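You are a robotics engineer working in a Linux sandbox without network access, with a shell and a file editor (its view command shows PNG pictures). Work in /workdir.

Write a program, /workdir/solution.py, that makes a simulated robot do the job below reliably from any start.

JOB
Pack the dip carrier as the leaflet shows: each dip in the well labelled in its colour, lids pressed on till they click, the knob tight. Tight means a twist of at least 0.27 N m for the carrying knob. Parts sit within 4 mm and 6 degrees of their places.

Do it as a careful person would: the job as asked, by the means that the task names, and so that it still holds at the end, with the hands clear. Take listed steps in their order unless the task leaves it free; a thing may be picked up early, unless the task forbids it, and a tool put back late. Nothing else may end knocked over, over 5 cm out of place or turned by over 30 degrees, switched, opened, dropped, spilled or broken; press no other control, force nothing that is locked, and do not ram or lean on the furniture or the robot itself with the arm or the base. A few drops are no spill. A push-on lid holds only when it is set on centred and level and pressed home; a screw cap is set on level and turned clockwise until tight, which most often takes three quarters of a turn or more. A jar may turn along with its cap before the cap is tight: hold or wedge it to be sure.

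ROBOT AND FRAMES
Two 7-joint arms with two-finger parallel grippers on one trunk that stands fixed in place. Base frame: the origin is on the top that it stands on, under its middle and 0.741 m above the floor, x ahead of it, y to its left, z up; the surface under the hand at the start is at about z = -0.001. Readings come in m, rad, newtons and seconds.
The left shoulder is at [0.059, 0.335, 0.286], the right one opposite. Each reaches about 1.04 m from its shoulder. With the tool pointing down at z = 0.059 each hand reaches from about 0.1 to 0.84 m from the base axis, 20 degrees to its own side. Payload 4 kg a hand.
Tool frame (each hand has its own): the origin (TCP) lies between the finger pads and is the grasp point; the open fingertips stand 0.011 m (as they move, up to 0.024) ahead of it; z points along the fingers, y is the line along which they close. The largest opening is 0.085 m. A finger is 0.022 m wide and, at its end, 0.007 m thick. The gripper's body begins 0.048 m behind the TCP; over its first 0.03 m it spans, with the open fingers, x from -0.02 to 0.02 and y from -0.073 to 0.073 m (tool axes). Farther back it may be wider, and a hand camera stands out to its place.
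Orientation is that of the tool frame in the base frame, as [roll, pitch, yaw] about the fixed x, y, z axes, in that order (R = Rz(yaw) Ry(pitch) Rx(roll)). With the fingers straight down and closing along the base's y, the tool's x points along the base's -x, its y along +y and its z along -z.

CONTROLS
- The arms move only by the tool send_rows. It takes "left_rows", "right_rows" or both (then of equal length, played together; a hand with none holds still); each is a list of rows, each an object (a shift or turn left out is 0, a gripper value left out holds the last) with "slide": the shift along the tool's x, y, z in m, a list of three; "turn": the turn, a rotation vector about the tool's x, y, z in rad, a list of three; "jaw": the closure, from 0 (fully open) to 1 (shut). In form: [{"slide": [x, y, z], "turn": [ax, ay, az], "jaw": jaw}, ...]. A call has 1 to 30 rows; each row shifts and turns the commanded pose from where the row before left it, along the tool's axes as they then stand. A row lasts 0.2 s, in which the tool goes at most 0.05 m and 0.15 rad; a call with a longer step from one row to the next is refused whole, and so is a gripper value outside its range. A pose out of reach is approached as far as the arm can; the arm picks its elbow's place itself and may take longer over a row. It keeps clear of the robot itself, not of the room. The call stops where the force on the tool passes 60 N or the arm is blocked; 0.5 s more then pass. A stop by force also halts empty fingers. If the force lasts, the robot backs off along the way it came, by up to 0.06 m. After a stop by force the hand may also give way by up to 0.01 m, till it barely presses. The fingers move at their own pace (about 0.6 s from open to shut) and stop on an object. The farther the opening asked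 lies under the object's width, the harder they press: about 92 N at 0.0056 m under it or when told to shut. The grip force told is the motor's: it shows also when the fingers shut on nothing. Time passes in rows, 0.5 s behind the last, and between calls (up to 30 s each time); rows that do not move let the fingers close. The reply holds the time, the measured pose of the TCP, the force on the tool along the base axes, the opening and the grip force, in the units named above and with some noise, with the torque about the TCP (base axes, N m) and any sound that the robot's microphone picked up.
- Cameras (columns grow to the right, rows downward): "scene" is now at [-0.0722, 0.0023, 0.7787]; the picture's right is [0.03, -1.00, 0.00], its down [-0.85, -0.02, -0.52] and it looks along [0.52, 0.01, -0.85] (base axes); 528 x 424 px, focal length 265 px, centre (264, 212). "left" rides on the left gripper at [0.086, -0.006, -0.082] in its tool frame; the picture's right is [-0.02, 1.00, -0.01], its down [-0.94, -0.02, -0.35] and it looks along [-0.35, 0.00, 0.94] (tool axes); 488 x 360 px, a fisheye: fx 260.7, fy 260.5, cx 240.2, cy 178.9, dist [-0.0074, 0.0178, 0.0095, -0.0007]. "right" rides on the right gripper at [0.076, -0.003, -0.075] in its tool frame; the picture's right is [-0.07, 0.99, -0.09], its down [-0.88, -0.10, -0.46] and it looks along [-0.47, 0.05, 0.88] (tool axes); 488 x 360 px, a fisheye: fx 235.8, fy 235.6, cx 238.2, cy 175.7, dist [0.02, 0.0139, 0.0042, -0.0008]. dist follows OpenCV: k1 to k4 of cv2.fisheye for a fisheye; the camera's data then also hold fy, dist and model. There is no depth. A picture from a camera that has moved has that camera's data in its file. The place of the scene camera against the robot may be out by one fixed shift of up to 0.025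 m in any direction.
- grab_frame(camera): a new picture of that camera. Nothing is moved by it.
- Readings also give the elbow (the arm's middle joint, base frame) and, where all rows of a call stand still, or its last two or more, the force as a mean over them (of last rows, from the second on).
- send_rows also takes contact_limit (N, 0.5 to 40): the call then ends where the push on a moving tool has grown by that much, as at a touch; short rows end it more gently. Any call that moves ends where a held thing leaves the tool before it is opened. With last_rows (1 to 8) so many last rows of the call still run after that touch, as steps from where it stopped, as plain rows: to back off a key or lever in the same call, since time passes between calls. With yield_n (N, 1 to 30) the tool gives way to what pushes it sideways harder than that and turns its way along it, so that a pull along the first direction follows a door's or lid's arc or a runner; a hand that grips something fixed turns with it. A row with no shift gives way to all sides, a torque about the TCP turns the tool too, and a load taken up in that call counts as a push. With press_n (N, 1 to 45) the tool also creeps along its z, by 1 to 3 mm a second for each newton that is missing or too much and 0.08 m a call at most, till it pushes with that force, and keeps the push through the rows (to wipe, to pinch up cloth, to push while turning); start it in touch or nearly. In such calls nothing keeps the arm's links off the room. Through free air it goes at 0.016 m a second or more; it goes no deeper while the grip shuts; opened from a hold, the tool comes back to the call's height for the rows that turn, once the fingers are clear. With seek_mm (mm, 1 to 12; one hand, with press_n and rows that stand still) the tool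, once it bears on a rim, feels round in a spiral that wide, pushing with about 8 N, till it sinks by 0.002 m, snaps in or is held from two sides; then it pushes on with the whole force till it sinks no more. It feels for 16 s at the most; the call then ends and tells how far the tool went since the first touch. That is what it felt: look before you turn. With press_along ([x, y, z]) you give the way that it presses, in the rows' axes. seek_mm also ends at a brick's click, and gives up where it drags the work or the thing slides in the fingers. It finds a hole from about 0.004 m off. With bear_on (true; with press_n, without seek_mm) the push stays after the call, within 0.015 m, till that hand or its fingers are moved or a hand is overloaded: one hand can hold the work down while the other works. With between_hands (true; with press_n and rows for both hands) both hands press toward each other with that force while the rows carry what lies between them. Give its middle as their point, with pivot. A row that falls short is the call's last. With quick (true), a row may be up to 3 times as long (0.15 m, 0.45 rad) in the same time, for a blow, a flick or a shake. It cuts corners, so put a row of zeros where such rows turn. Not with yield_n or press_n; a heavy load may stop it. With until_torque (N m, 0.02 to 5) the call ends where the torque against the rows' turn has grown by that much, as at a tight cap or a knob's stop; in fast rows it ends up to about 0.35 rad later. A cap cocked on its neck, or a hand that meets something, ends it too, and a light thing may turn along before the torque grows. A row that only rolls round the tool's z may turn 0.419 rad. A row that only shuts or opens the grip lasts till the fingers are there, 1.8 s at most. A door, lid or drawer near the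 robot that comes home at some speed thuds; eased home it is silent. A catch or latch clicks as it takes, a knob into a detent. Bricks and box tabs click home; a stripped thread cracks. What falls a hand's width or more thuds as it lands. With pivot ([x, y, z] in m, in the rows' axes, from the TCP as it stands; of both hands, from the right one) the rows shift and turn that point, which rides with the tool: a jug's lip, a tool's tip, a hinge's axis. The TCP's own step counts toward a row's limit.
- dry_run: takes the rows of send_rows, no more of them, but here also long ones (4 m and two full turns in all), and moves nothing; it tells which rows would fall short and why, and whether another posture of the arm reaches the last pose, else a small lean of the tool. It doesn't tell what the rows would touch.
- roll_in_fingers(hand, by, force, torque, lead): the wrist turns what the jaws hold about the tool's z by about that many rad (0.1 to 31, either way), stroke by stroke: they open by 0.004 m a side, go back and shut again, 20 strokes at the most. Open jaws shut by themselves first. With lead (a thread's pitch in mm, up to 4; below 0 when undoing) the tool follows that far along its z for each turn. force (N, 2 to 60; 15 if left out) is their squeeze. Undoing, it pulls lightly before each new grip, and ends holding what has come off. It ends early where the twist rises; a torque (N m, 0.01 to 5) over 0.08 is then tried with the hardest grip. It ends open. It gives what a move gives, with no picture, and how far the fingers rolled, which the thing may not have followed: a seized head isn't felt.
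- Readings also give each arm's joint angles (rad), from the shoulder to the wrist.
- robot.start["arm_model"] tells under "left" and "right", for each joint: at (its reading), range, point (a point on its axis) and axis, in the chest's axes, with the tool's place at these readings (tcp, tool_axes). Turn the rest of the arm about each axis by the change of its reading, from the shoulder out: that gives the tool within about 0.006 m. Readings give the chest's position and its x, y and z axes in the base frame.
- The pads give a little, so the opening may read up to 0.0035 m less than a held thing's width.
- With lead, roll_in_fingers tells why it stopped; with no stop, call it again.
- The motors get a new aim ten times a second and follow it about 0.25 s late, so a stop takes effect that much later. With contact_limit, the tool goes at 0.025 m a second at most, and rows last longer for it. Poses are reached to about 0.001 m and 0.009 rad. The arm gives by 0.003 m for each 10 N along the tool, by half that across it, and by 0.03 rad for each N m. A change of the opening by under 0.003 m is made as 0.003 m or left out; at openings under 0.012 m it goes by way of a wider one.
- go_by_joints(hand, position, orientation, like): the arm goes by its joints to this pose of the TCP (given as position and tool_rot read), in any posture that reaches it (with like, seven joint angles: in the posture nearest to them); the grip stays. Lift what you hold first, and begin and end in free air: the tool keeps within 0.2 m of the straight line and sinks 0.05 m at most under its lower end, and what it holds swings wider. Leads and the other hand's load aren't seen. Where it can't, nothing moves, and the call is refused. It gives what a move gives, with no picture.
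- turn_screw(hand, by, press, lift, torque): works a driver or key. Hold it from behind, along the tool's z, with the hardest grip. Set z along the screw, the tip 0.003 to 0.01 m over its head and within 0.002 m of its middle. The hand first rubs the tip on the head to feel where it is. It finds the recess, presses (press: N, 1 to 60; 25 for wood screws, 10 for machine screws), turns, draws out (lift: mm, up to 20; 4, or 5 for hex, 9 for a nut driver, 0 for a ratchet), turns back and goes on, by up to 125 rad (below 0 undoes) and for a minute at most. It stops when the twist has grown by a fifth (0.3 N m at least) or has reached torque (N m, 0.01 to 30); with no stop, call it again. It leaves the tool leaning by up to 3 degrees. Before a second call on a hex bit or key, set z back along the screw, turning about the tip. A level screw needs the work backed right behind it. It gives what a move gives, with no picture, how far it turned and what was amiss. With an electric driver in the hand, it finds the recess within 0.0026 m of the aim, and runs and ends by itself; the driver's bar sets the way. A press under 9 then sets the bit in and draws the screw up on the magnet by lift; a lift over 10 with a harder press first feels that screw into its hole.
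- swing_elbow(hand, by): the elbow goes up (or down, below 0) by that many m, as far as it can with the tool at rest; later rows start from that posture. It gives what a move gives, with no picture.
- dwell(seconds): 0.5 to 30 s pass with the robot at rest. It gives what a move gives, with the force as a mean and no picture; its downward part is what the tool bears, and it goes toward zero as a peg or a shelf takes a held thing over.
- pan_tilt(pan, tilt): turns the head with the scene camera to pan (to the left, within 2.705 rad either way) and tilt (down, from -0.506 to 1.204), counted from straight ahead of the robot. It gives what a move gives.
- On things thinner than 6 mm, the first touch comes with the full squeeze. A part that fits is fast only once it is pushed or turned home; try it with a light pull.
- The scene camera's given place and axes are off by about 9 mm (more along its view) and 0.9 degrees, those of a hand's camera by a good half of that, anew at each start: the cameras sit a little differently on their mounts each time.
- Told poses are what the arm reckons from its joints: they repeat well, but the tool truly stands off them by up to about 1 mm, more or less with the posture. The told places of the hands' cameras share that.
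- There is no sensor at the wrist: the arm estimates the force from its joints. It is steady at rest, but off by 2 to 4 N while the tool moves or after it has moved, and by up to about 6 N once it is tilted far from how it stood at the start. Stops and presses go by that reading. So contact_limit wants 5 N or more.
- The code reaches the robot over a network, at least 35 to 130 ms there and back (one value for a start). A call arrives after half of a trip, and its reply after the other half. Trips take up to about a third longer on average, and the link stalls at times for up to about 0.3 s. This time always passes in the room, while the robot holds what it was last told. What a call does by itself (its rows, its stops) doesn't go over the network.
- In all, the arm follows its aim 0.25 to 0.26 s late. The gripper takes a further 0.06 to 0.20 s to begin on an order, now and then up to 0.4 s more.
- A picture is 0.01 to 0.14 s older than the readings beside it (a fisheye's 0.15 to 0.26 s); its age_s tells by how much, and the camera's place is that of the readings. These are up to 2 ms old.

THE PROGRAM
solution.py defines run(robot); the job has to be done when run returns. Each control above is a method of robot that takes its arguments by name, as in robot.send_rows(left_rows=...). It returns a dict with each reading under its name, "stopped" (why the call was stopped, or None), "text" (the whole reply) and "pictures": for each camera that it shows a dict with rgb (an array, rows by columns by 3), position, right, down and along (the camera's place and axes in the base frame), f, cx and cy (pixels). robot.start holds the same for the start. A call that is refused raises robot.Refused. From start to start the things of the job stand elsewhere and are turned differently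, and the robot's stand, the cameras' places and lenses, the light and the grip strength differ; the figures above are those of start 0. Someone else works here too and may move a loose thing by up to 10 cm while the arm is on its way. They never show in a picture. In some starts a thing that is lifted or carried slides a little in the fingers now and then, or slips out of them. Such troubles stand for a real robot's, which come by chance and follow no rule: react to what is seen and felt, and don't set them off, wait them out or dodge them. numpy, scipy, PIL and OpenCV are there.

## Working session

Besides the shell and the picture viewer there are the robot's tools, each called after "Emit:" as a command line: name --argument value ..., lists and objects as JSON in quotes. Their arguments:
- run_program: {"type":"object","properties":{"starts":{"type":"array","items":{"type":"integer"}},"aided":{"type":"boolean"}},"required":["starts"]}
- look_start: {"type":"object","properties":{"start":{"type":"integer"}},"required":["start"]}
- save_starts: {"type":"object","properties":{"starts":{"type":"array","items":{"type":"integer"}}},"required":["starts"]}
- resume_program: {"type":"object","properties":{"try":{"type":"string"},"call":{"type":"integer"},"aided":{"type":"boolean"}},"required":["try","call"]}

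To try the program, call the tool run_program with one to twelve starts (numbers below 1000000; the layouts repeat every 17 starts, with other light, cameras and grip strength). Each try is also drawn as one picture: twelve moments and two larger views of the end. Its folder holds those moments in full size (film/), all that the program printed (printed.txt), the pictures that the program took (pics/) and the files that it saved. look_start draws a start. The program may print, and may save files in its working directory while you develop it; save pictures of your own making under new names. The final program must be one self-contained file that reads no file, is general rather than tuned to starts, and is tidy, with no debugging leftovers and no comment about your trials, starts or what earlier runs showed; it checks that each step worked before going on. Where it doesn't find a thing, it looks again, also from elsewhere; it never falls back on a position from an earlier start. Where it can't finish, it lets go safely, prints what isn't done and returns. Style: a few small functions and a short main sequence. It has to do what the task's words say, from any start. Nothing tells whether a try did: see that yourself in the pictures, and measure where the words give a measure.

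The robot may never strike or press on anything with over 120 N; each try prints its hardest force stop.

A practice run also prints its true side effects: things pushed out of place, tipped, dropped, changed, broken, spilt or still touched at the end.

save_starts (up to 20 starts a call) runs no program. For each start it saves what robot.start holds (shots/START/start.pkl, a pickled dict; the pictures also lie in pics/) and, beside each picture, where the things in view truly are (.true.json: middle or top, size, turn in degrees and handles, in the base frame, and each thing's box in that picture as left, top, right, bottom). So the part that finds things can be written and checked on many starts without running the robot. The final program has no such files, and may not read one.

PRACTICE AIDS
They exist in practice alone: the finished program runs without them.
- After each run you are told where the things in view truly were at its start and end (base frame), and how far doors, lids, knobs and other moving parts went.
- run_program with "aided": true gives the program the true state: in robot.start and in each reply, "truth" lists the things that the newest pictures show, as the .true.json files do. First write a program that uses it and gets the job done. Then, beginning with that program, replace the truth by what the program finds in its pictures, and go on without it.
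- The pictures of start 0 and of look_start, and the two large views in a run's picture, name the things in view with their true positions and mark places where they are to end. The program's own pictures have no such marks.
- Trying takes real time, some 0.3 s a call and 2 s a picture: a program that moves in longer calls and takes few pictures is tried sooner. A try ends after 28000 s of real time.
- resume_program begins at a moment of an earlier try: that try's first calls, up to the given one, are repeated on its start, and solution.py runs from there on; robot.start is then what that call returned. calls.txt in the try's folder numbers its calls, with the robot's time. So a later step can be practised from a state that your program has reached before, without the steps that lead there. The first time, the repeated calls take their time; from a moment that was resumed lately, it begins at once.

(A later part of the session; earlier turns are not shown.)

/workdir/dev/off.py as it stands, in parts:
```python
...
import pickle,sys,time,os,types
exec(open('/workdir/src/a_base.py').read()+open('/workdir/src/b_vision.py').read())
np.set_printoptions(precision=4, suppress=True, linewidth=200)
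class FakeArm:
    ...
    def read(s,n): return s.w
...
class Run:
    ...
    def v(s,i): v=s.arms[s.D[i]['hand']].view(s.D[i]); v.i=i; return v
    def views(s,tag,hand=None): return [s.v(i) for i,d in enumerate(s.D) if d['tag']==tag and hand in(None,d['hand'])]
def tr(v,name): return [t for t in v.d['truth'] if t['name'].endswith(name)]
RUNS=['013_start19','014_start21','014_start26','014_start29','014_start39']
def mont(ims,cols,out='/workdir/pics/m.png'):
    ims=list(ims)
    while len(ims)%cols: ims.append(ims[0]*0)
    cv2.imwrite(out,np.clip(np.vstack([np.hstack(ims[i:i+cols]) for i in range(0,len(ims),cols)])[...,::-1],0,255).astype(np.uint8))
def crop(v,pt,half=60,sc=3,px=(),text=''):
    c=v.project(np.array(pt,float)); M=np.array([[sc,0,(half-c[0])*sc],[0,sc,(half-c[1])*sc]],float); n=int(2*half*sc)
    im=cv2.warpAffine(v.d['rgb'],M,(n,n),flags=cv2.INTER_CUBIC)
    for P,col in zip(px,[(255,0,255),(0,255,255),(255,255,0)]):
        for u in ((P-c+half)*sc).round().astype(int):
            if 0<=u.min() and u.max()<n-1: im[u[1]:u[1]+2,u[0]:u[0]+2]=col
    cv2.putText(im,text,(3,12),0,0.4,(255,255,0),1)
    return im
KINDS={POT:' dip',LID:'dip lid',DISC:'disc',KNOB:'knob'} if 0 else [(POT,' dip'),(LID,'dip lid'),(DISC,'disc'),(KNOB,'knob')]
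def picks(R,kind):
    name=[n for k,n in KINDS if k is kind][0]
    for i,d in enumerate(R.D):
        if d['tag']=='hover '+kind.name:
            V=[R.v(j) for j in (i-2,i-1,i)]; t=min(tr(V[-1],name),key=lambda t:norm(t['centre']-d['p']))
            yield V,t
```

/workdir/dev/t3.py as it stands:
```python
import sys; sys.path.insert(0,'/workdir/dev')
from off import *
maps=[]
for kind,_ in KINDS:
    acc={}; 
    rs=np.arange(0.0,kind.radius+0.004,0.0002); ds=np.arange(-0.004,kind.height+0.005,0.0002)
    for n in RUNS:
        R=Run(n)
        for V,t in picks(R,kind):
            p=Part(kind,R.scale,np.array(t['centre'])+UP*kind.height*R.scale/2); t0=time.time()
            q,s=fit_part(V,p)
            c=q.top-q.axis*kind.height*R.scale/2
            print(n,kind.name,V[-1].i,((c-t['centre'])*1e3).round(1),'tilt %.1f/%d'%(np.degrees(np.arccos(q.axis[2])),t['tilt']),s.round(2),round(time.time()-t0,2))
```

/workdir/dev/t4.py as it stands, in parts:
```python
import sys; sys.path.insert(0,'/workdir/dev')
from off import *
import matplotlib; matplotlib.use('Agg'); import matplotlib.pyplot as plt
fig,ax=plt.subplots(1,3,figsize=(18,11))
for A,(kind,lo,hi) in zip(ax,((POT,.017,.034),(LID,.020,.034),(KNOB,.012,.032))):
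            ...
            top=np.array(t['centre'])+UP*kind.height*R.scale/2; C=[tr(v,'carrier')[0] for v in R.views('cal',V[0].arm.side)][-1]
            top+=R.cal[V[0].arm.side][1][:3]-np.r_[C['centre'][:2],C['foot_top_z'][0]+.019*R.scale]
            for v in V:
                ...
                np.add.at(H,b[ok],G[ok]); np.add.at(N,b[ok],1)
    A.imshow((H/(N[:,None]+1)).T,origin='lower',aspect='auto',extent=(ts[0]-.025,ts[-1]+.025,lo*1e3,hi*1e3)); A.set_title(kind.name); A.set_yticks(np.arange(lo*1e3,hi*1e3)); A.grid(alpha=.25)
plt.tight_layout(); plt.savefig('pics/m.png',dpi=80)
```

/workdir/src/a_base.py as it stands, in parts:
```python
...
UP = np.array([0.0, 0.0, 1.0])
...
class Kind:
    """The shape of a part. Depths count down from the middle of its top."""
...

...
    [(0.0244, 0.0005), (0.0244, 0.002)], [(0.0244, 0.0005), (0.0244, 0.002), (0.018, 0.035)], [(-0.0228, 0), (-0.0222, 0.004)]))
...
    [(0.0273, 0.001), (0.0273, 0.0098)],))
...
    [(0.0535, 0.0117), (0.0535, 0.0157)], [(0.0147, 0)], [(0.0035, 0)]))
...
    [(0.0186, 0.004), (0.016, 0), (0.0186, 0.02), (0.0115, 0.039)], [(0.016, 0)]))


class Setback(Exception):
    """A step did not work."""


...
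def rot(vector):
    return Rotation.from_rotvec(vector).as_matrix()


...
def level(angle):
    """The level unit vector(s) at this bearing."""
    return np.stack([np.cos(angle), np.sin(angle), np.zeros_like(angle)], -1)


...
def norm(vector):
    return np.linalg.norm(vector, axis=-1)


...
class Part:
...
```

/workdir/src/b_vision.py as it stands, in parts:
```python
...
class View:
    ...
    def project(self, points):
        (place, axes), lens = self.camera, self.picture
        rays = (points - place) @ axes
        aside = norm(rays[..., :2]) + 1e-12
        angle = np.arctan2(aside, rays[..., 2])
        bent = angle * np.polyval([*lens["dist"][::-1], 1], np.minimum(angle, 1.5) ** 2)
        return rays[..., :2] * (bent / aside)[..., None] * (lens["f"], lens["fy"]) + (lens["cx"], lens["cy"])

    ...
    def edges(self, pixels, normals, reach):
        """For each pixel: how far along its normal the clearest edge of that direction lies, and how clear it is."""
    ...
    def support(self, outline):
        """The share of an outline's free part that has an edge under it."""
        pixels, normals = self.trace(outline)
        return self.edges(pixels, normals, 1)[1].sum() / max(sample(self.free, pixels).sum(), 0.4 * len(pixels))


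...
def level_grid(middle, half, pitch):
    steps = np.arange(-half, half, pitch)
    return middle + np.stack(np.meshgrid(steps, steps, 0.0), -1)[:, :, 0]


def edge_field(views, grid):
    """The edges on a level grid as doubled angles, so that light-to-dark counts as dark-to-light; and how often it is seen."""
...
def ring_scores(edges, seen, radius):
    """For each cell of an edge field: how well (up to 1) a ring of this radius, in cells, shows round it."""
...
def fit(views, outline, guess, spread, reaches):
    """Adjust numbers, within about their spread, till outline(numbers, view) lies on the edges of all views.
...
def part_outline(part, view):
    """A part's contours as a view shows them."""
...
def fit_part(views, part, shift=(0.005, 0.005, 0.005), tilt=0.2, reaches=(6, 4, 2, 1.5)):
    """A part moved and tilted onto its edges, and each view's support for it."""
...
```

View /workdir/pics/m.png

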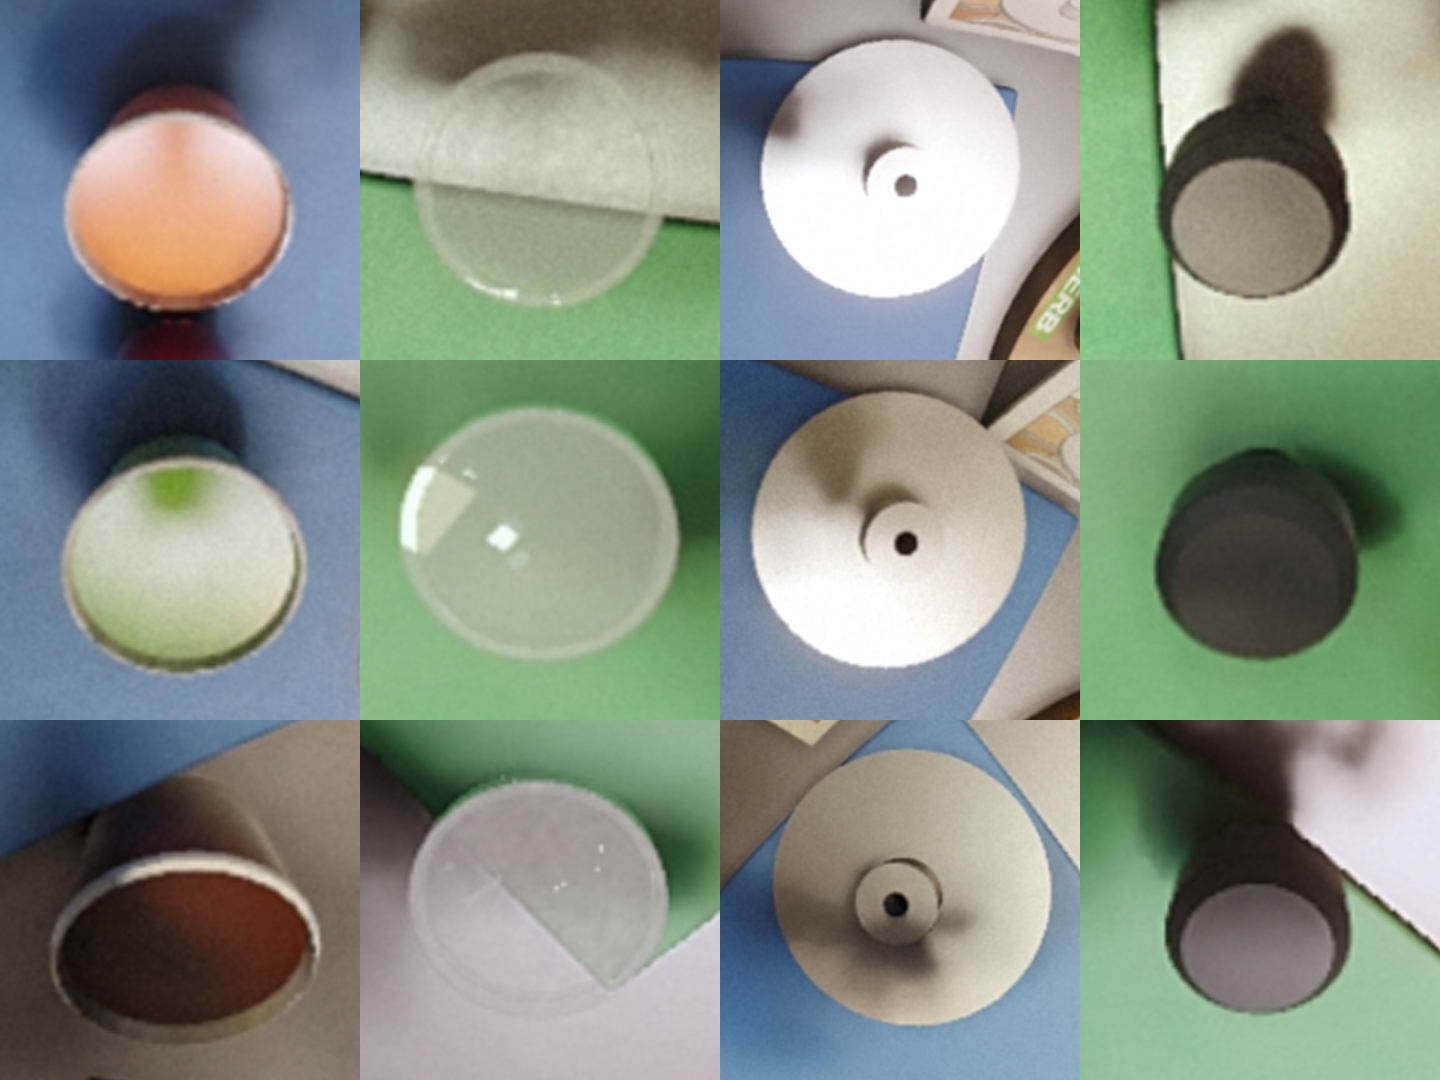

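```bash
cd /workdir && python3 - <<'E'
p=open('dev/t4.py').read()
p=p.replace("import matplotlib; matplotlib.use('Agg'); import matplotlib.pyplot as plt\nfig,ax=plt.subplots(1,3,figsize=(18,11))","ax=[0,0,0]; ims=[]")
p=p[:p.index("    A.imshow")]+'''    im=cv2.applyColorMap(cv2.resize((H/(N[:,None]+1)).T[::-1]*300,(480,900),interpolation=cv2.INTER_NEAREST).clip(0,255).astype(np.uint8),cv2.COLORMAP_VIRIDIS)[...,::-1].copy()
    for r in np.arange(lo*1e3,hi*1e3):
        y=int(900-(r-lo*1e3)/(hi-lo)/1e3*900); im[min(y,899),::4]=255; cv2.putText(im,'%d'%r,(2,y-2),0,.4,(255,255,255))
    for t in (-1,-.5,0,.5,1):
        x=int((t+1.125)/2.4*480); im[::4,x]=255; cv2.putText(im,str(t),(x,12),0,.4,(255,255,255))
    ims.append(im)
mont(ims,3)
'''
open('dev/t4.py','w').write(p)
E
python3 dev/t4.py
```

```text
(no output)
```

View /workdir/pics/m.png

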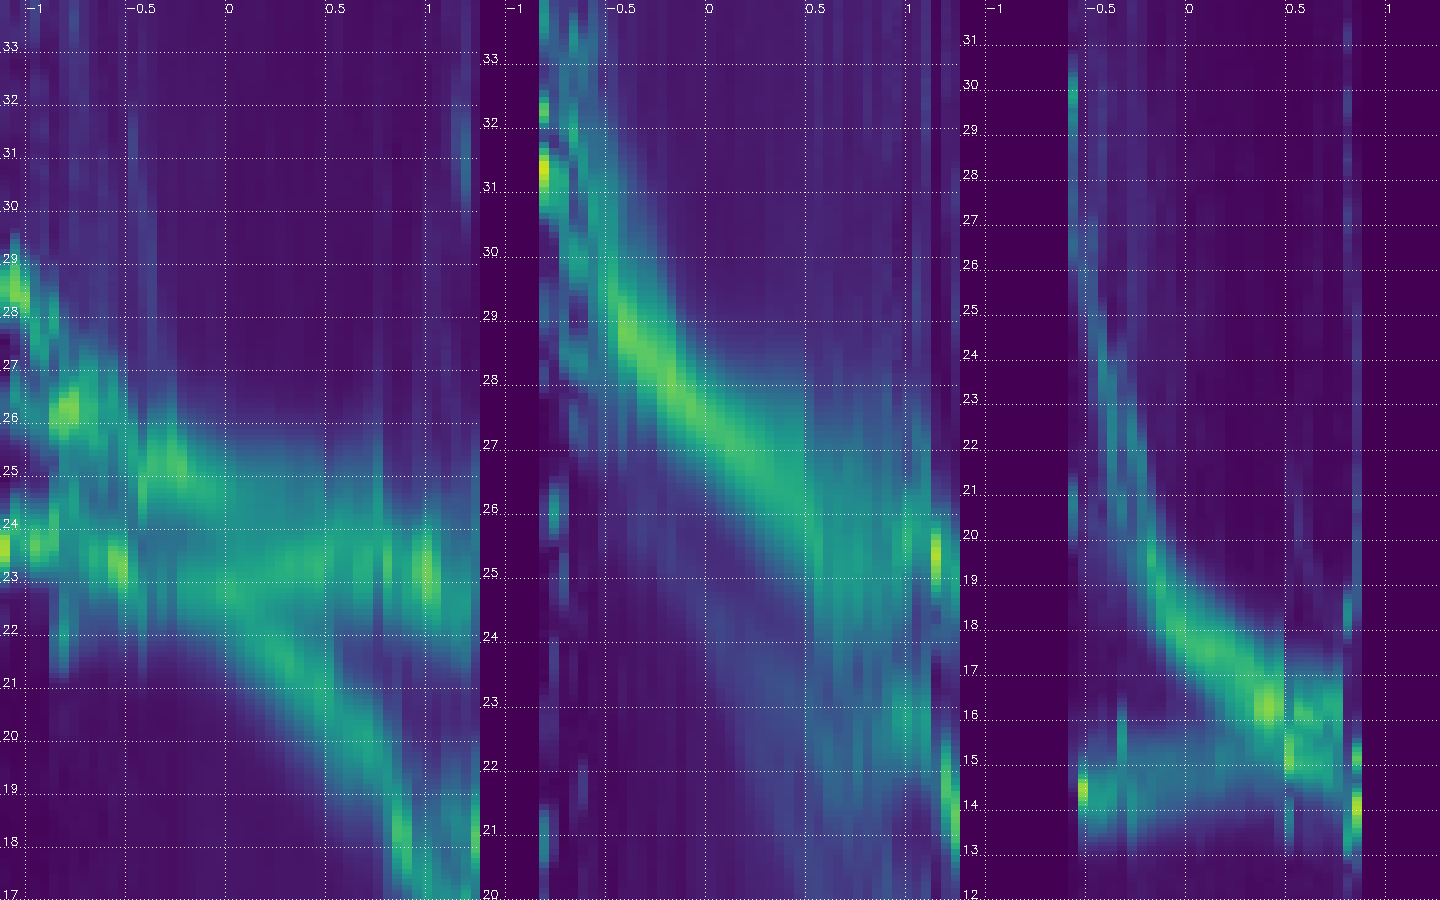

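```bash
cd /workdir && cat > dev/t5.py <<'E'
import sys; sys.path.insert(0,'/workdir/dev')
from off import *
M=[(POT,[24.3,.7,24.6,2.2,18,35,22.8,.7,22.8,4.5],lambda a:([a[0],a[1]],[a[0],a[1],a[2]],[a[3]*(-1,1),a[4]*(-1,1)])),
   (LID,[26.8,1.4,27.4,3.5],lambda a:([a[0],a[1]],)),
   (DISC,[53.5,11.7,53.5,15.7,14.7,0,3.5,0],lambda a:([a[0],a[1]],[a[2]],[a[3]])),
   (KNOB,[14.8,0,17.9,3.3,17.9,14,11.5,39],lambda a:([a[1],a[0],a[2],a[3]],[a[0]]))]
for kind,a0,f in M:
    A=[]
    for n in RUNS:
        R=Run(n)
        for V,t in picks(R,kind):
            if t['tilt'] or (n[-2:]=='21' and V[-1].i in(32,43,54,60)): continue
            top=np.array(t['centre'])+UP*kind.height*R.scale/2; C=[tr(v,'carrier')[0] for v in R.views('cal',V[0].arm.side)][-1]
            top+=R.cal[V[0].arm.side][1][:3]-np.r_[C['centre'][:2],C['foot_top_z'][0]+.019*R.scale]
            def ol(x,v): return part_outline(Part(replace(kind,contours=f(x[3:].reshape(-1,2))),R.scale,top+x[:3]),v)
            x,s=fit(V,ol,np.r_[0,0,0,np.array(a0)/1e3],[.003,.003,.003]+[.0003,.0005]*(len(a0)//2),(2,1.5,1,1))
            A.append(np.r_[x*1e3,s])
    A=np.array(A); print(kind.name,'\n',np.median(A,0).round(2),'\n',A.std(0).round(2))
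E
python3 dev/t5.py
```

```text
dip 
 [ 0.22  0.17 -0.04 24.11  0.86 24.52  2.23 18.01 35.01 22.69  0.61 22.73  4.49  0.83  0.85  0.78] 
 [0.55 0.49 0.68 0.26 0.17 0.13 0.19 0.09 0.07 0.12 0.11 0.17 0.25 0.05 0.06 0.05]
lid 
 [ 0.07 -0.04  0.04 26.73  1.55 27.5   3.35  0.89  0.86  0.78] 
 [0.6  0.49 0.89 0.07 0.14 0.1  0.13 0.13 0.12 0.11]
keeper disc 
 [-0.2  -0.05 -0.37 53.82 11.97 53.51 15.7  14.67  0.02  4.07 -0.29  0.73  0.87  0.88] 
 [0.52 0.44 0.34 0.07 0.06 0.05 0.02 0.05 0.1  0.1  0.06 0.04 0.04 0.06]
knob 
 [-0.33 -0.23 -0.04 14.75 -0.06 18.03  3.24 17.97 14.03 11.54 39.05  0.75  0.83  0.83] 
 [0.55 0.68 0.42 0.03 0.16 0.06 0.17 0.07 0.04 0.02 0.03 0.07 0.1  0.05]
```

```bash
cd /workdir && python3 - <<'E'
p=open('/workdir/src/a_base.py').read()
a=p.index('POT = Kind('); b=p.index('class Setback')
p=p[:a]+'''POT = Kind("dip", 0.0244, 0.0350, 0.0242, 0.001, 0.0160, 0.0224, (
    [(0.0241, 0.0009), (0.0245, 0.0022)], [(0.0241, 0.0009), (0.0245, 0.0022), (0.018, 0.035)],
    [(-0.0227, 0.0006), (-0.0227, 0.0045)]))
LID = Kind("lid", 0.0273, 0.0098, 0.0272, 0.004, 0.0083, 0.0275, (
    [(0.0275, 0.0034), (0.0267, 0.0015)],))
DISC = Kind("keeper disc", 0.0535, 0.0157, 0.0146, 0.005, 0.0100, 0.0423, (
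    [(0.0538, 0.0123), (0.0535, 0.0157)], [(0.0147, 0.0003)], [(0.0041, 0.0)]))
KNOB = Kind("knob", 0.0186, 0.0392, 0.0183, 0.011, 0.0260, 0.0897, (
    [(0.018, 0.0032), (0.0148, 0.0), (0.018, 0.014), (0.0115, 0.039)], [(0.0148, 0.0)]))


'''+p[b:]
open('/workdir/src/a_base.py','w').write(p)
E
cat >> src/b_vision.py <<'E'
def spot_parts(views, kind, scale, middle, half, count):
    """The likeliest places of parts of a kind, standing on the table round `middle` or on a board there."""
    pitch, (radius, depth) = 0.0015, np.multiply(kind.contours[0][0], scale)
    grids = np.array([level_grid(middle + (lift + kind.height * scale - depth) * UP, half, pitch) for lift in (0, 0.005, 0.01)])
    scores = np.array([ring_scores(*edge_field(views, grid), radius / pitch) for grid in grids])
    parts = []
    for _ in range(count):
        place = grids[np.unravel_index(scores.argmax(), scores.shape)]
        parts.append(Part(kind, scale, place + depth * UP)); parts[-1].score=scores.max()
        scores[norm((grids - place)[..., :2]) < radius] = -1
    return parts


E
cat > dev/t6.py <<'E'
import sys; sys.path.insert(0,'/workdir/dev')
from off import *
for n in RUNS:
    R=Run(n)
    for (kind,name),h in zip(KINDS,('left','right','left','right')):
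        V=R.views('survey',h); T=list({tuple(t['centre']):t for v in V for t in tr(v,name)}.values())
        B=[t for v in V for t in tr(v,'pot board' if h=='left' else 'lid board')][0]
        t0=time.time(); P=spot_parts(V,kind,R.scale,np.r_[B['centre'][:2],R.cal[h][1][2]-.019*R.scale],0.27,len(T)+4); t1=time.time()
        o=[]
        for p in P:
            if norm((p.top-R.cal[h][1][:3])[:2])<0.12: o.append('c'); continue
            q,s=fit_part(V,p,reaches=(4,3,2,1.5)); c=q.top-q.axis*kind.height*R.scale/2; t=min(T,key=lambda t:norm(c-t['centre'])); e=norm(c-t['centre'])
            o.append('%.2f/%.2f '%(p.score,np.sort(s)[-3:].mean())+('[%.1f %d/%d]'%(e*1e3,np.degrees(np.arccos(q.axis[2])),t['tilt']) if e<0.015 else 'X'))
        print(n[4:],kind.name[:4],len(T),' '.join(o),round(t1-t0,1))
E
python3 dev/t6.py; python3 dev/t3.py | awk '{printf "%s | ", substr($0,10); if (NR%2==0) print ""}'
```

```text
start19 dip 6 0.85/0.71 [1.8 0/0] 0.84/0.72 [2.1 1/0] 0.83/0.76 [2.7 0/0] 0.80/0.83 [2.0 0/0] 0.79/0.75 [2.1 0/0] 0.74/0.72 [1.8 1/0] 0.45/0.18 X c 0.40/0.20 X 0.36/0.15 X 0.4
start19 lid 6 0.88/0.95 [0.6 0/0] 0.88/0.95 [1.5 1/0] 0.87/0.96 [0.6 0/0] 0.84/0.90 [1.2 1/0] 0.69/0.57 [0.7 0/0] 0.61/0.77 [3.5 4/13] 0.50/0.23 X c c 0.39/0.15 X 0.4
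start19 keep 1 0.82/0.83 [2.5 0/0] c c c 0.33/0.08 X 0.3
start19 knob 1 0.71/0.58 [1.2 0/0] 0.52/0.14 X c c 0.36/0.09 X 0.3
start21 dip 6 0.86/0.59 [3.8 8/0] 0.83/0.87 [0.8 0/0] 0.83/0.72 [1.2 0/0] 0.80/0.79 [0.7 1/0] 0.80/0.67 [0.4 0/0] 0.50/0.72 [0.8 16/19] 0.45/0.16 X c 0.40/0.31 X c 0.3
start21 lid 6 0.88/0.97 [0.5 1/0] 0.87/0.96 [0.7 1/0] 0.85/0.94 [0.3 0/0] 0.62/0.73 [0.4 1/0] 0.62/0.75 [3.1 1/12] 0.58/0.77 [1.1 1/0] c 0.50/0.30 X c c 0.4
start21 keep 1 0.84/0.79 [1.3 0/0] 0.59/0.11 X c 0.33/0.13 X 0.31/0.19 X 0.3
start21 knob 1 0.80/0.89 [0.6 0/0] 0.38/0.16 X c c c 0.3
start26 dip 6 0.88/0.71 [2.1 0/0] 0.83/0.83 [0.5 1/0] 0.82/0.78 [1.2 0/0] 0.80/0.81 [1.4 0/0] 0.77/0.82 [0.5 1/0] 0.73/0.72 [1.4 1/0] 0.38/0.08 X 0.33/0.26 X c c 0.4
start26 lid 6 0.83/0.94 [1.3 1/0] 0.81/0.94 [1.0 0/0] 0.71/0.85 [1.3 1/0] 0.69/0.82 [1.1 3/0] 0.64/0.81 [1.9 0/0] 0.57/0.33 X 0.52/0.74 [1.3 2/0] c c 0.37/0.28 X 0.3
start26 keep 1 0.83/0.79 [1.1 0/0] 0.52/0.33 X 0.51/0.20 X c c 0.3
start26 knob 1 0.77/0.87 [0.5 0/0] c 0.46/0.18 X c c 0.3
start29 dip 6 0.88/0.75 [0.8 0/0] 0.85/0.78 [0.9 1/0] 0.84/0.85 [1.5 0/0] 0.84/0.70 [0.8 0/0] 0.81/0.78 [1.2 1/0] 0.69/0.67 [1.7 0/0] c c c 0.33/0.24 X 0.4
start29 lid 6 0.87/0.93 [1.1 1/0] 0.81/0.93 [1.5 2/0] 0.71/0.81 [1.0 1/0] 0.58/0.37 X 0.56/0.74 [1.5 0/0] 0.55/0.73 [1.6 0/0] 0.54/0.76 [2.0 1/0] c c c 0.4
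start29 keep 1 0.84/0.78 [0.7 0/0] c 0.33/0.19 X c 0.29/0.19 X 0.3
start29 knob 1 0.80/0.85 [1.5 0/0] c c c c 0.3
start39 dip 6 0.88/0.87 [2.0 1/0] 0.85/0.78 [2.0 1/0] 0.85/0.84 [1.9 0/0] 0.81/0.77 [2.3 0/0] 0.77/0.76 [2.1 1/0] 0.53/0.50 [2.8 5/18] c 0.40/0.13 X 0.37/0.14 X c 0.4
start39 lid 6 0.88/0.97 [0.6 1/0] 0.86/0.94 [0.5 1/0] 0.78/0.88 [0.7 2/0] 0.64/0.76 [3.5 8/15] c c 0.36/0.36 X 0.36/0.30 X 0.34/0.58 [0.9 11/10] c 0.4
start39 keep 1 0.87/0.77 [1.2 1/0] c 0.35/0.18 X 0.30/0.10 X 0.30/0.21 X 0.3
start39 knob 1 0.80/0.80 [0.7 1/0] c c c 0.33/0.18 X 0.3
19 dip 28 [ 1.5 -0.3 -2.4] tilt 0.8/0 [0.77 0.88 0.85] 0.08 | 19 dip 35 [ 0.3  0.3 -1.7] tilt 1.2/0 [0.86 0.84 0.81] 0.09 | 
19 dip 42 [ 0.9 -0.  -0.5] tilt 0.5/0 [0.77 0.75 0.77] 0.06 | 19 dip 49 [ 0.7 -1.1 -0.6] tilt 0.3/0 [0.85 0.78 0.74] 0.09 | 
19 dip 56 [ 0.2  0.2 -1. ] tilt 0.8/0 [0.88 0.83 0.69] 0.09 | 19 dip 63 [ 0.4 -1.  -0.4] tilt 0.3/0 [0.88 0.85 0.72] 0.07 | 
21 dip 28 [-0.2  0.2  1.6] tilt 1.1/0 [0.73 0.86 0.83] 0.08 | 21 dip 32 [-1.9  1.7 -4. ] tilt 3.3/0 [0.55 0.47 0.32] 0.12 | 
21 dip 39 [-0.4 -0.   0. ] tilt 0.9/0 [0.82 0.89 0.8 ] 0.07 | 21 dip 43 [-1.5 -0.3 -2.5] tilt 3.4/0 [0.61 0.55 0.35] 0.09 | 
21 dip 50 [ 0.1 -0.8 -0.4] tilt 0.6/0 [0.77 0.8  0.76] 0.07 | 21 dip 54 [-1.2 -2.2 -6.6] tilt 2.9/0 [0.46 0.41 0.34] 0.12 | 
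21 dip 60 [-1.8 -0.  -4. ] tilt 6.0/0 [0.41 0.5  0.36] 0.11 | 21 dip 66 [ 0.2 -0.2  0.6] tilt 0.0/0 [0.76 0.86 0.74] 0.06 | 
21 dip 73 [ 0.  -0.2  0.6] tilt 14.0/19 [0.68 0.67 0.59] 0.15 | 21 dip 80 [ 0.  -0.4  1.5] tilt 0.9/0 [0.8  0.64 0.71] 0.08 | 
26 dip 28 [ 0.4  1.5 -0.4] tilt 1.3/0 [0.78 0.84 0.82] 0.06 | 26 dip 35 [ 0.4  1.  -0.4] tilt 1.6/0 [0.86 0.9  0.78] 0.09 | 
26 dip 42 [-0.3  1.4 -1.8] tilt 1.7/0 [0.85 0.77 0.76] 0.07 | 26 dip 49 [ 0.2  0.2 -0.9] tilt 0.7/0 [0.88 0.84 0.82] 0.06 | 
26 dip 56 [ 0.9  0.7 -0.2] tilt 1.3/0 [0.81 0.83 0.84] 0.09 | 26 dip 63 [ 0.4 -0.5  1. ] tilt 0.4/0 [0.89 0.87 0.78] 0.07 | 
29 dip 28 [0.9 0.5 0.3] tilt 0.8/0 [0.87 0.88 0.78] 0.06 | 29 dip 35 [ 0.1  0.2 -0.7] tilt 0.3/0 [0.82 0.86 0.67] 0.07 | 
29 dip 42 [ 0.4  0.4 -0.4] tilt 0.7/0 [0.86 0.87 0.71] 0.06 | 29 dip 49 [0.5 0.1 0.5] tilt 1.0/0 [0.81 0.85 0.71] 0.06 | 
29 dip 56 [ 0.   0.5 -0.2] tilt 0.8/0 [0.77 0.88 0.73] 0.06 | 29 dip 63 [-0.1  0.3 -0. ] tilt 2.5/0 [0.82 0.85 0.71] 0.05 | 
39 dip 28 [0.2 1.  2.4] tilt 1.3/0 [0.84 0.89 0.73] 0.08 | 39 dip 35 [-0.3  0.1  1.5] tilt 0.2/0 [0.86 0.83 0.78] 0.08 | 
39 dip 42 [0.3 0.2 0.4] tilt 1.5/0 [0.81 0.86 0.6 ] 0.07 | 39 dip 49 [ 0.8 -0.3  1.4] tilt 0.7/0 [0.75 0.81 0.84] 0.06 | 
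39 dip 56 [-1.4 -2.  -2. ] tilt 13.4/18 [0.66 0.48 0.38] 0.09 | 39 dip 63 [ 0.6 -0.2  1.5] tilt 0.6/0 [0.88 0.79 0.79] 0.07 | 
19 lid 70 [0.1 0.8 0.1] tilt 1.2/0 [0.97 0.92 0.82] 0.04 | 19 lid 77 [0.2 0.  0.1] tilt 1.5/0 [0.94 0.93 0.96] 0.04 | 
19 lid 84 [ 0.4 -0.1  1.5] tilt 1.3/0 [0.7  0.82 0.75] 0.05 | 19 lid 88 [-0.2  0.2  1.7] tilt 1.6/0 [0.71 0.77 0.75] 0.06 | 
19 lid 95 [-0.9  0.6 -1.3] tilt 0.8/0 [0.93 0.91 0.9 ] 0.04 | 19 lid 103 [ 0.3 -0.  -2. ] tilt 9.5/0 [0.89 0.71 0.75] 0.08 | 
19 lid 113 [0.7 0.1 0.4] tilt 1.2/0 [0.95 0.89 0.8 ] 0.05 | 19 lid 120 [ 2.   0.3 -1.7] tilt 7.3/13 [0.6  0.65 0.62] 0.09 | 
21 lid 87 [-0.2 -0.5  0.1] tilt 0.1/0 [0.95 0.92 0.87] 0.04 | 21 lid 94 [ 0.6  1.  -0.4] tilt 10.9/12 [0.59 0.55 0.61] 0.05 | 
21 lid 101 [ 0.1 -0.5  0. ] tilt 1.2/0 [0.98 0.93 0.91] 0.04 | 21 lid 108 [ 0.1 -0.3  0.3] tilt 1.4/0 [0.97 0.88 0.88] 0.04 | 
21 lid 116 [ 0.5 -0.4 -0.3] tilt 2.2/0 [0.76 0.73 0.69] 0.05 | 21 lid 122 [ 0.2 -0.5 -0.9] tilt 0.9/0 [0.62 0.59 0.62] 0.05 | 
21 lid 131 [-0.3 -0.2  1. ] tilt 1.0/0 [0.87 0.56 0.68] 0.07 | 26 lid 70 [0.1 0.5 1.7] tilt 2.2/0 [0.76 0.96 0.76] 0.05 | 
26 lid 77 [0.2 0.8 0.5] tilt 1.7/0 [0.89 0.87 0.86] 0.05 | 26 lid 84 [-0.3  0.6  0.5] tilt 1.8/0 [0.77 0.78 0.81] 0.06 | 
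26 lid 91 [-0.4  0.3 -0.4] tilt 0.7/0 [0.88 0.7  0.86] 0.05 | 26 lid 98 [0.6 0.6 1.2] tilt 4.0/0 [0.72 0.91 0.71] 0.05 | 
26 lid 105 [0.5 0.8 1.9] tilt 0.8/0 [0.68 0.85 0.66] 0.04 | 26 lid 112 [-0.4  0.9  1.9] tilt 2.2/0 [0.57 0.96 0.73] 0.04 | 
29 lid 70 [0.3 0.4 1.1] tilt 1.8/0 [0.98 0.91 0.94] 0.05 | 29 lid 77 [-0.3  0.8  1.3] tilt 2.2/0 [0.97 0.92 0.94] 0.05 | 
29 lid 84 [-0.5  0.8  2.4] tilt 0.8/0 [0.78 0.71 0.7 ] 0.05 | 29 lid 91 [0.3 0.6 2.3] tilt 1.3/0 [0.79 0.71 0.72] 0.04 | 
29 lid 98 [ 0.5 -0.1  0.4] tilt 1.6/0 [0.92 0.77 0.59] 0.05 | 29 lid 105 [0.  0.6 2.2] tilt 0.3/0 [0.83 0.71 0.68] 0.05 | 
39 lid 70 [ 0.4 -0.2  0.8] tilt 14.2/15 [0.78 0.59 0.64] 0.05 | 39 lid 77 [ 0.4  0.2 -0.4] tilt 0.9/0 [0.96 0.93 0.92] 0.04 | 
39 lid 84 [-0.1 -0.1 -0.4] tilt 1.0/0 [0.97 0.91 0.92] 0.04 | 39 lid 91 [ 0.7 -0.1 -1.5] tilt 5.7/15 [0.65 0.43 0.56] 0.04 | 
39 lid 98 [ 0.6  0.2 -0.7] tilt 0.7/0 [0.91 0.91 0.81] 0.05 | 39 lid 105 [ 0.2 -0.2 -3.5] tilt 2.6/10 [0.43 0.49 0.51] 0.06 | 
19 keeper disc 127 [ 0.6 -0.9 -0.9] tilt 0.2/0 [0.8  0.86 0.93] 0.05 | 21 keeper disc 139 [-0.4 -0.5  0.3] tilt 0.3/0 [0.71 0.8  0.74] 0.05 | 
26 keeper disc 119 [ 0.2  0.3 -0.8] tilt 0.2/0 [0.72 0.91 0.87] 0.05 | 26 keeper disc 123 [-0.2  0.1 -1.4] tilt 0.2/0 [0.72 0.91 0.88] 0.05 | 
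29 keeper disc 112 [ 0.1 -0.2  0.3] tilt 0.2/0 [0.8  0.82 0.89] 0.06 | 39 keeper disc 112 [0.2 0.3 1.2] tilt 0.2/0 [0.73 0.88 0.89] 0.06 | 
19 knob 134 [-0.  -0.1 -0.5] tilt 0.6/0 [0.7  0.85 0.74] 0.05 | 21 knob 146 [-0.   0.1 -0.2] tilt 0.6/0 [0.78 0.87 0.85] 0.06 | 
26 knob 130 [-0.3 -0.  -0. ] tilt 0.7/0 [0.84 0.58 0.83] 0.05 | 29 knob 119 [-0.3  1.1  0.9] tilt 0.5/0 [0.67 0.86 0.79] 0.05 | 
39 knob 119 [-0.   0.7  0.2] tilt 0.5/0 [0.75 0.83 0.87] 0.05 | 
```

```bash
cd /workdir && python3 - <<'E'
p=open('/workdir/src/b_vision.py').read()
p=p.replace("; parts[-1].score=scores.max()","")
p=p.replace('''        return self.edges(pixels, normals, 1)[1].sum() / max(''','''        shift, weight = self.edges(pixels, normals, 1.5)
        return (weight * np.exp(-0.5 * shift ** 2)).sum() / max(''')
p=p.replace('''def spot_parts(''','''def measure_part(views, part):
    """Fit a part that may lean on a board's edge, trying leans to all sides. Returns it with the views' support."""
    leans = [np.zeros(3), *(0.25 * level(np.arange(6) * np.pi / 3))]
    fits = [fit_part(views, replace(part, axis=rot(lean) @ UP), reaches=(4, 3, 2, 1.5)) for lean in leans]
    best, _ = max(fits, key=lambda each: each[1].mean() - 0.1 * norm(each[0].axis[:2]))
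    return fit_part(views, best, reaches=(1.5, 1.5))


def spot_parts(''')
open('/workdir/src/b_vision.py','w').write(p)
E
cat > dev/t7.py <<'E'
import sys; sys.path.insert(0,'/workdir/dev')
from off import *
rng=np.random.default_rng(0); ims=[]
for kind,_ in KINDS:
    E=[]
    for n in RUNS:
        R=Run(n)
        for V,t in picks(R,kind):
            if (n[-2:]=='21' and V[-1].i in(32,43,54,60)): continue
            p=Part(kind,R.scale,np.array(t['centre'])+UP*kind.height*R.scale/2+rng.normal(0,.001,3))
            q,s=measure_part(V,p); c=q.top-q.axis*kind.height*R.scale/2; e=np.r_[(c-t['centre'])*1e3,np.degrees(np.arccos(q.axis[2]))-t['tilt']]; E.append(np.r_[e,s.mean()])
            if t['tilt'] or abs(e[2])>2 or abs(e[3])>3:
                print(n,kind.name,V[-1].i,e.round(1),t['tilt'],s.round(2))
                if kind is LID: ims+=[crop(v,q.top,55,2.3,[v.project(part_outline(q,v)[0])],'%s %d'%(n[-2:],v.i)) for v in V]
    E=np.array(E); print(kind.name,E.mean(0).round(2),E.std(0).round(2),E[:,4].min())
mont(ims[:24],6)
E
python3 dev/t7.py
```

```text
013_start19 dip 28 [ 1.5 -0.4 -2.4  0.7] 0 [0.65 0.82 0.77]
014_start21 dip 73 [ 0.9 -3.2 -1.3  1.5] 19 [0.49 0.5  0.54]
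014_start39 dip 28 [0.2 0.9 2.5 1.1] 0 [0.72 0.8  0.65]
014_start39 dip 42 [0.9 0.3 1.8 5.2] 0 [0.59 0.72 0.56]
014_start39 dip 56 [ 0.5  0.2  1.3 -2.8] 18 [0.69 0.61 0.57]
dip [ 0.38 -0.    0.08  0.9   0.7 ] [0.45 0.84 1.16 1.14 0.05] 0.5071092243027889
013_start19 lid 103 [-0.   0.6 -0.8  7.8] 0 [0.83 0.5  0.65]
013_start19 lid 120 [ 0.7  0.2  0.6 -1.6] 13 [0.6  0.66 0.64]
014_start21 lid 94 [ 0.6  0.9 -0.4 -0.6] 12 [0.53 0.51 0.56]
014_start26 lid 98 [0.6 0.6 1.3 4.1] 0 [0.67 0.89 0.62]
014_start29 lid 84 [-0.5  0.8  2.4  0.8] 0 [0.75 0.66 0.67]
014_start29 lid 91 [0.3 0.6 2.3 1.3] 0 [0.73 0.65 0.65]
014_start29 lid 105 [0.  0.6 2.2 0.3] 0 [0.8  0.66 0.65]
014_start39 lid 70 [ 0.4 -0.2  0.8 -0.2] 15 [0.75 0.52 0.61]
014_start39 lid 91 [ 0.7 -0.1 -1.4 -9.5] 15 [0.58 0.4  0.5 ]
014_start39 lid 105 [ 0.2 -0.3 -3.5 -7.1] 10 [0.41 0.46 0.44]
lid [0.14 0.24 0.42 0.81 0.74] [0.39 0.46 1.24 2.73 0.12] 0.43798886491678
keeper disc [ 0.07 -0.16 -0.21  0.23  0.79] [0.32 0.44 0.89 0.03 0.04] 0.7124339298791798
014_start29 knob 119 [-1.1  3.2  2.6 19.3] 0 [0.44 0.46 0.5 ]
knob [-0.3   0.75  0.41  4.37  0.69] [0.42 1.23 1.11 7.47 0.12] 0.466059386515409
```

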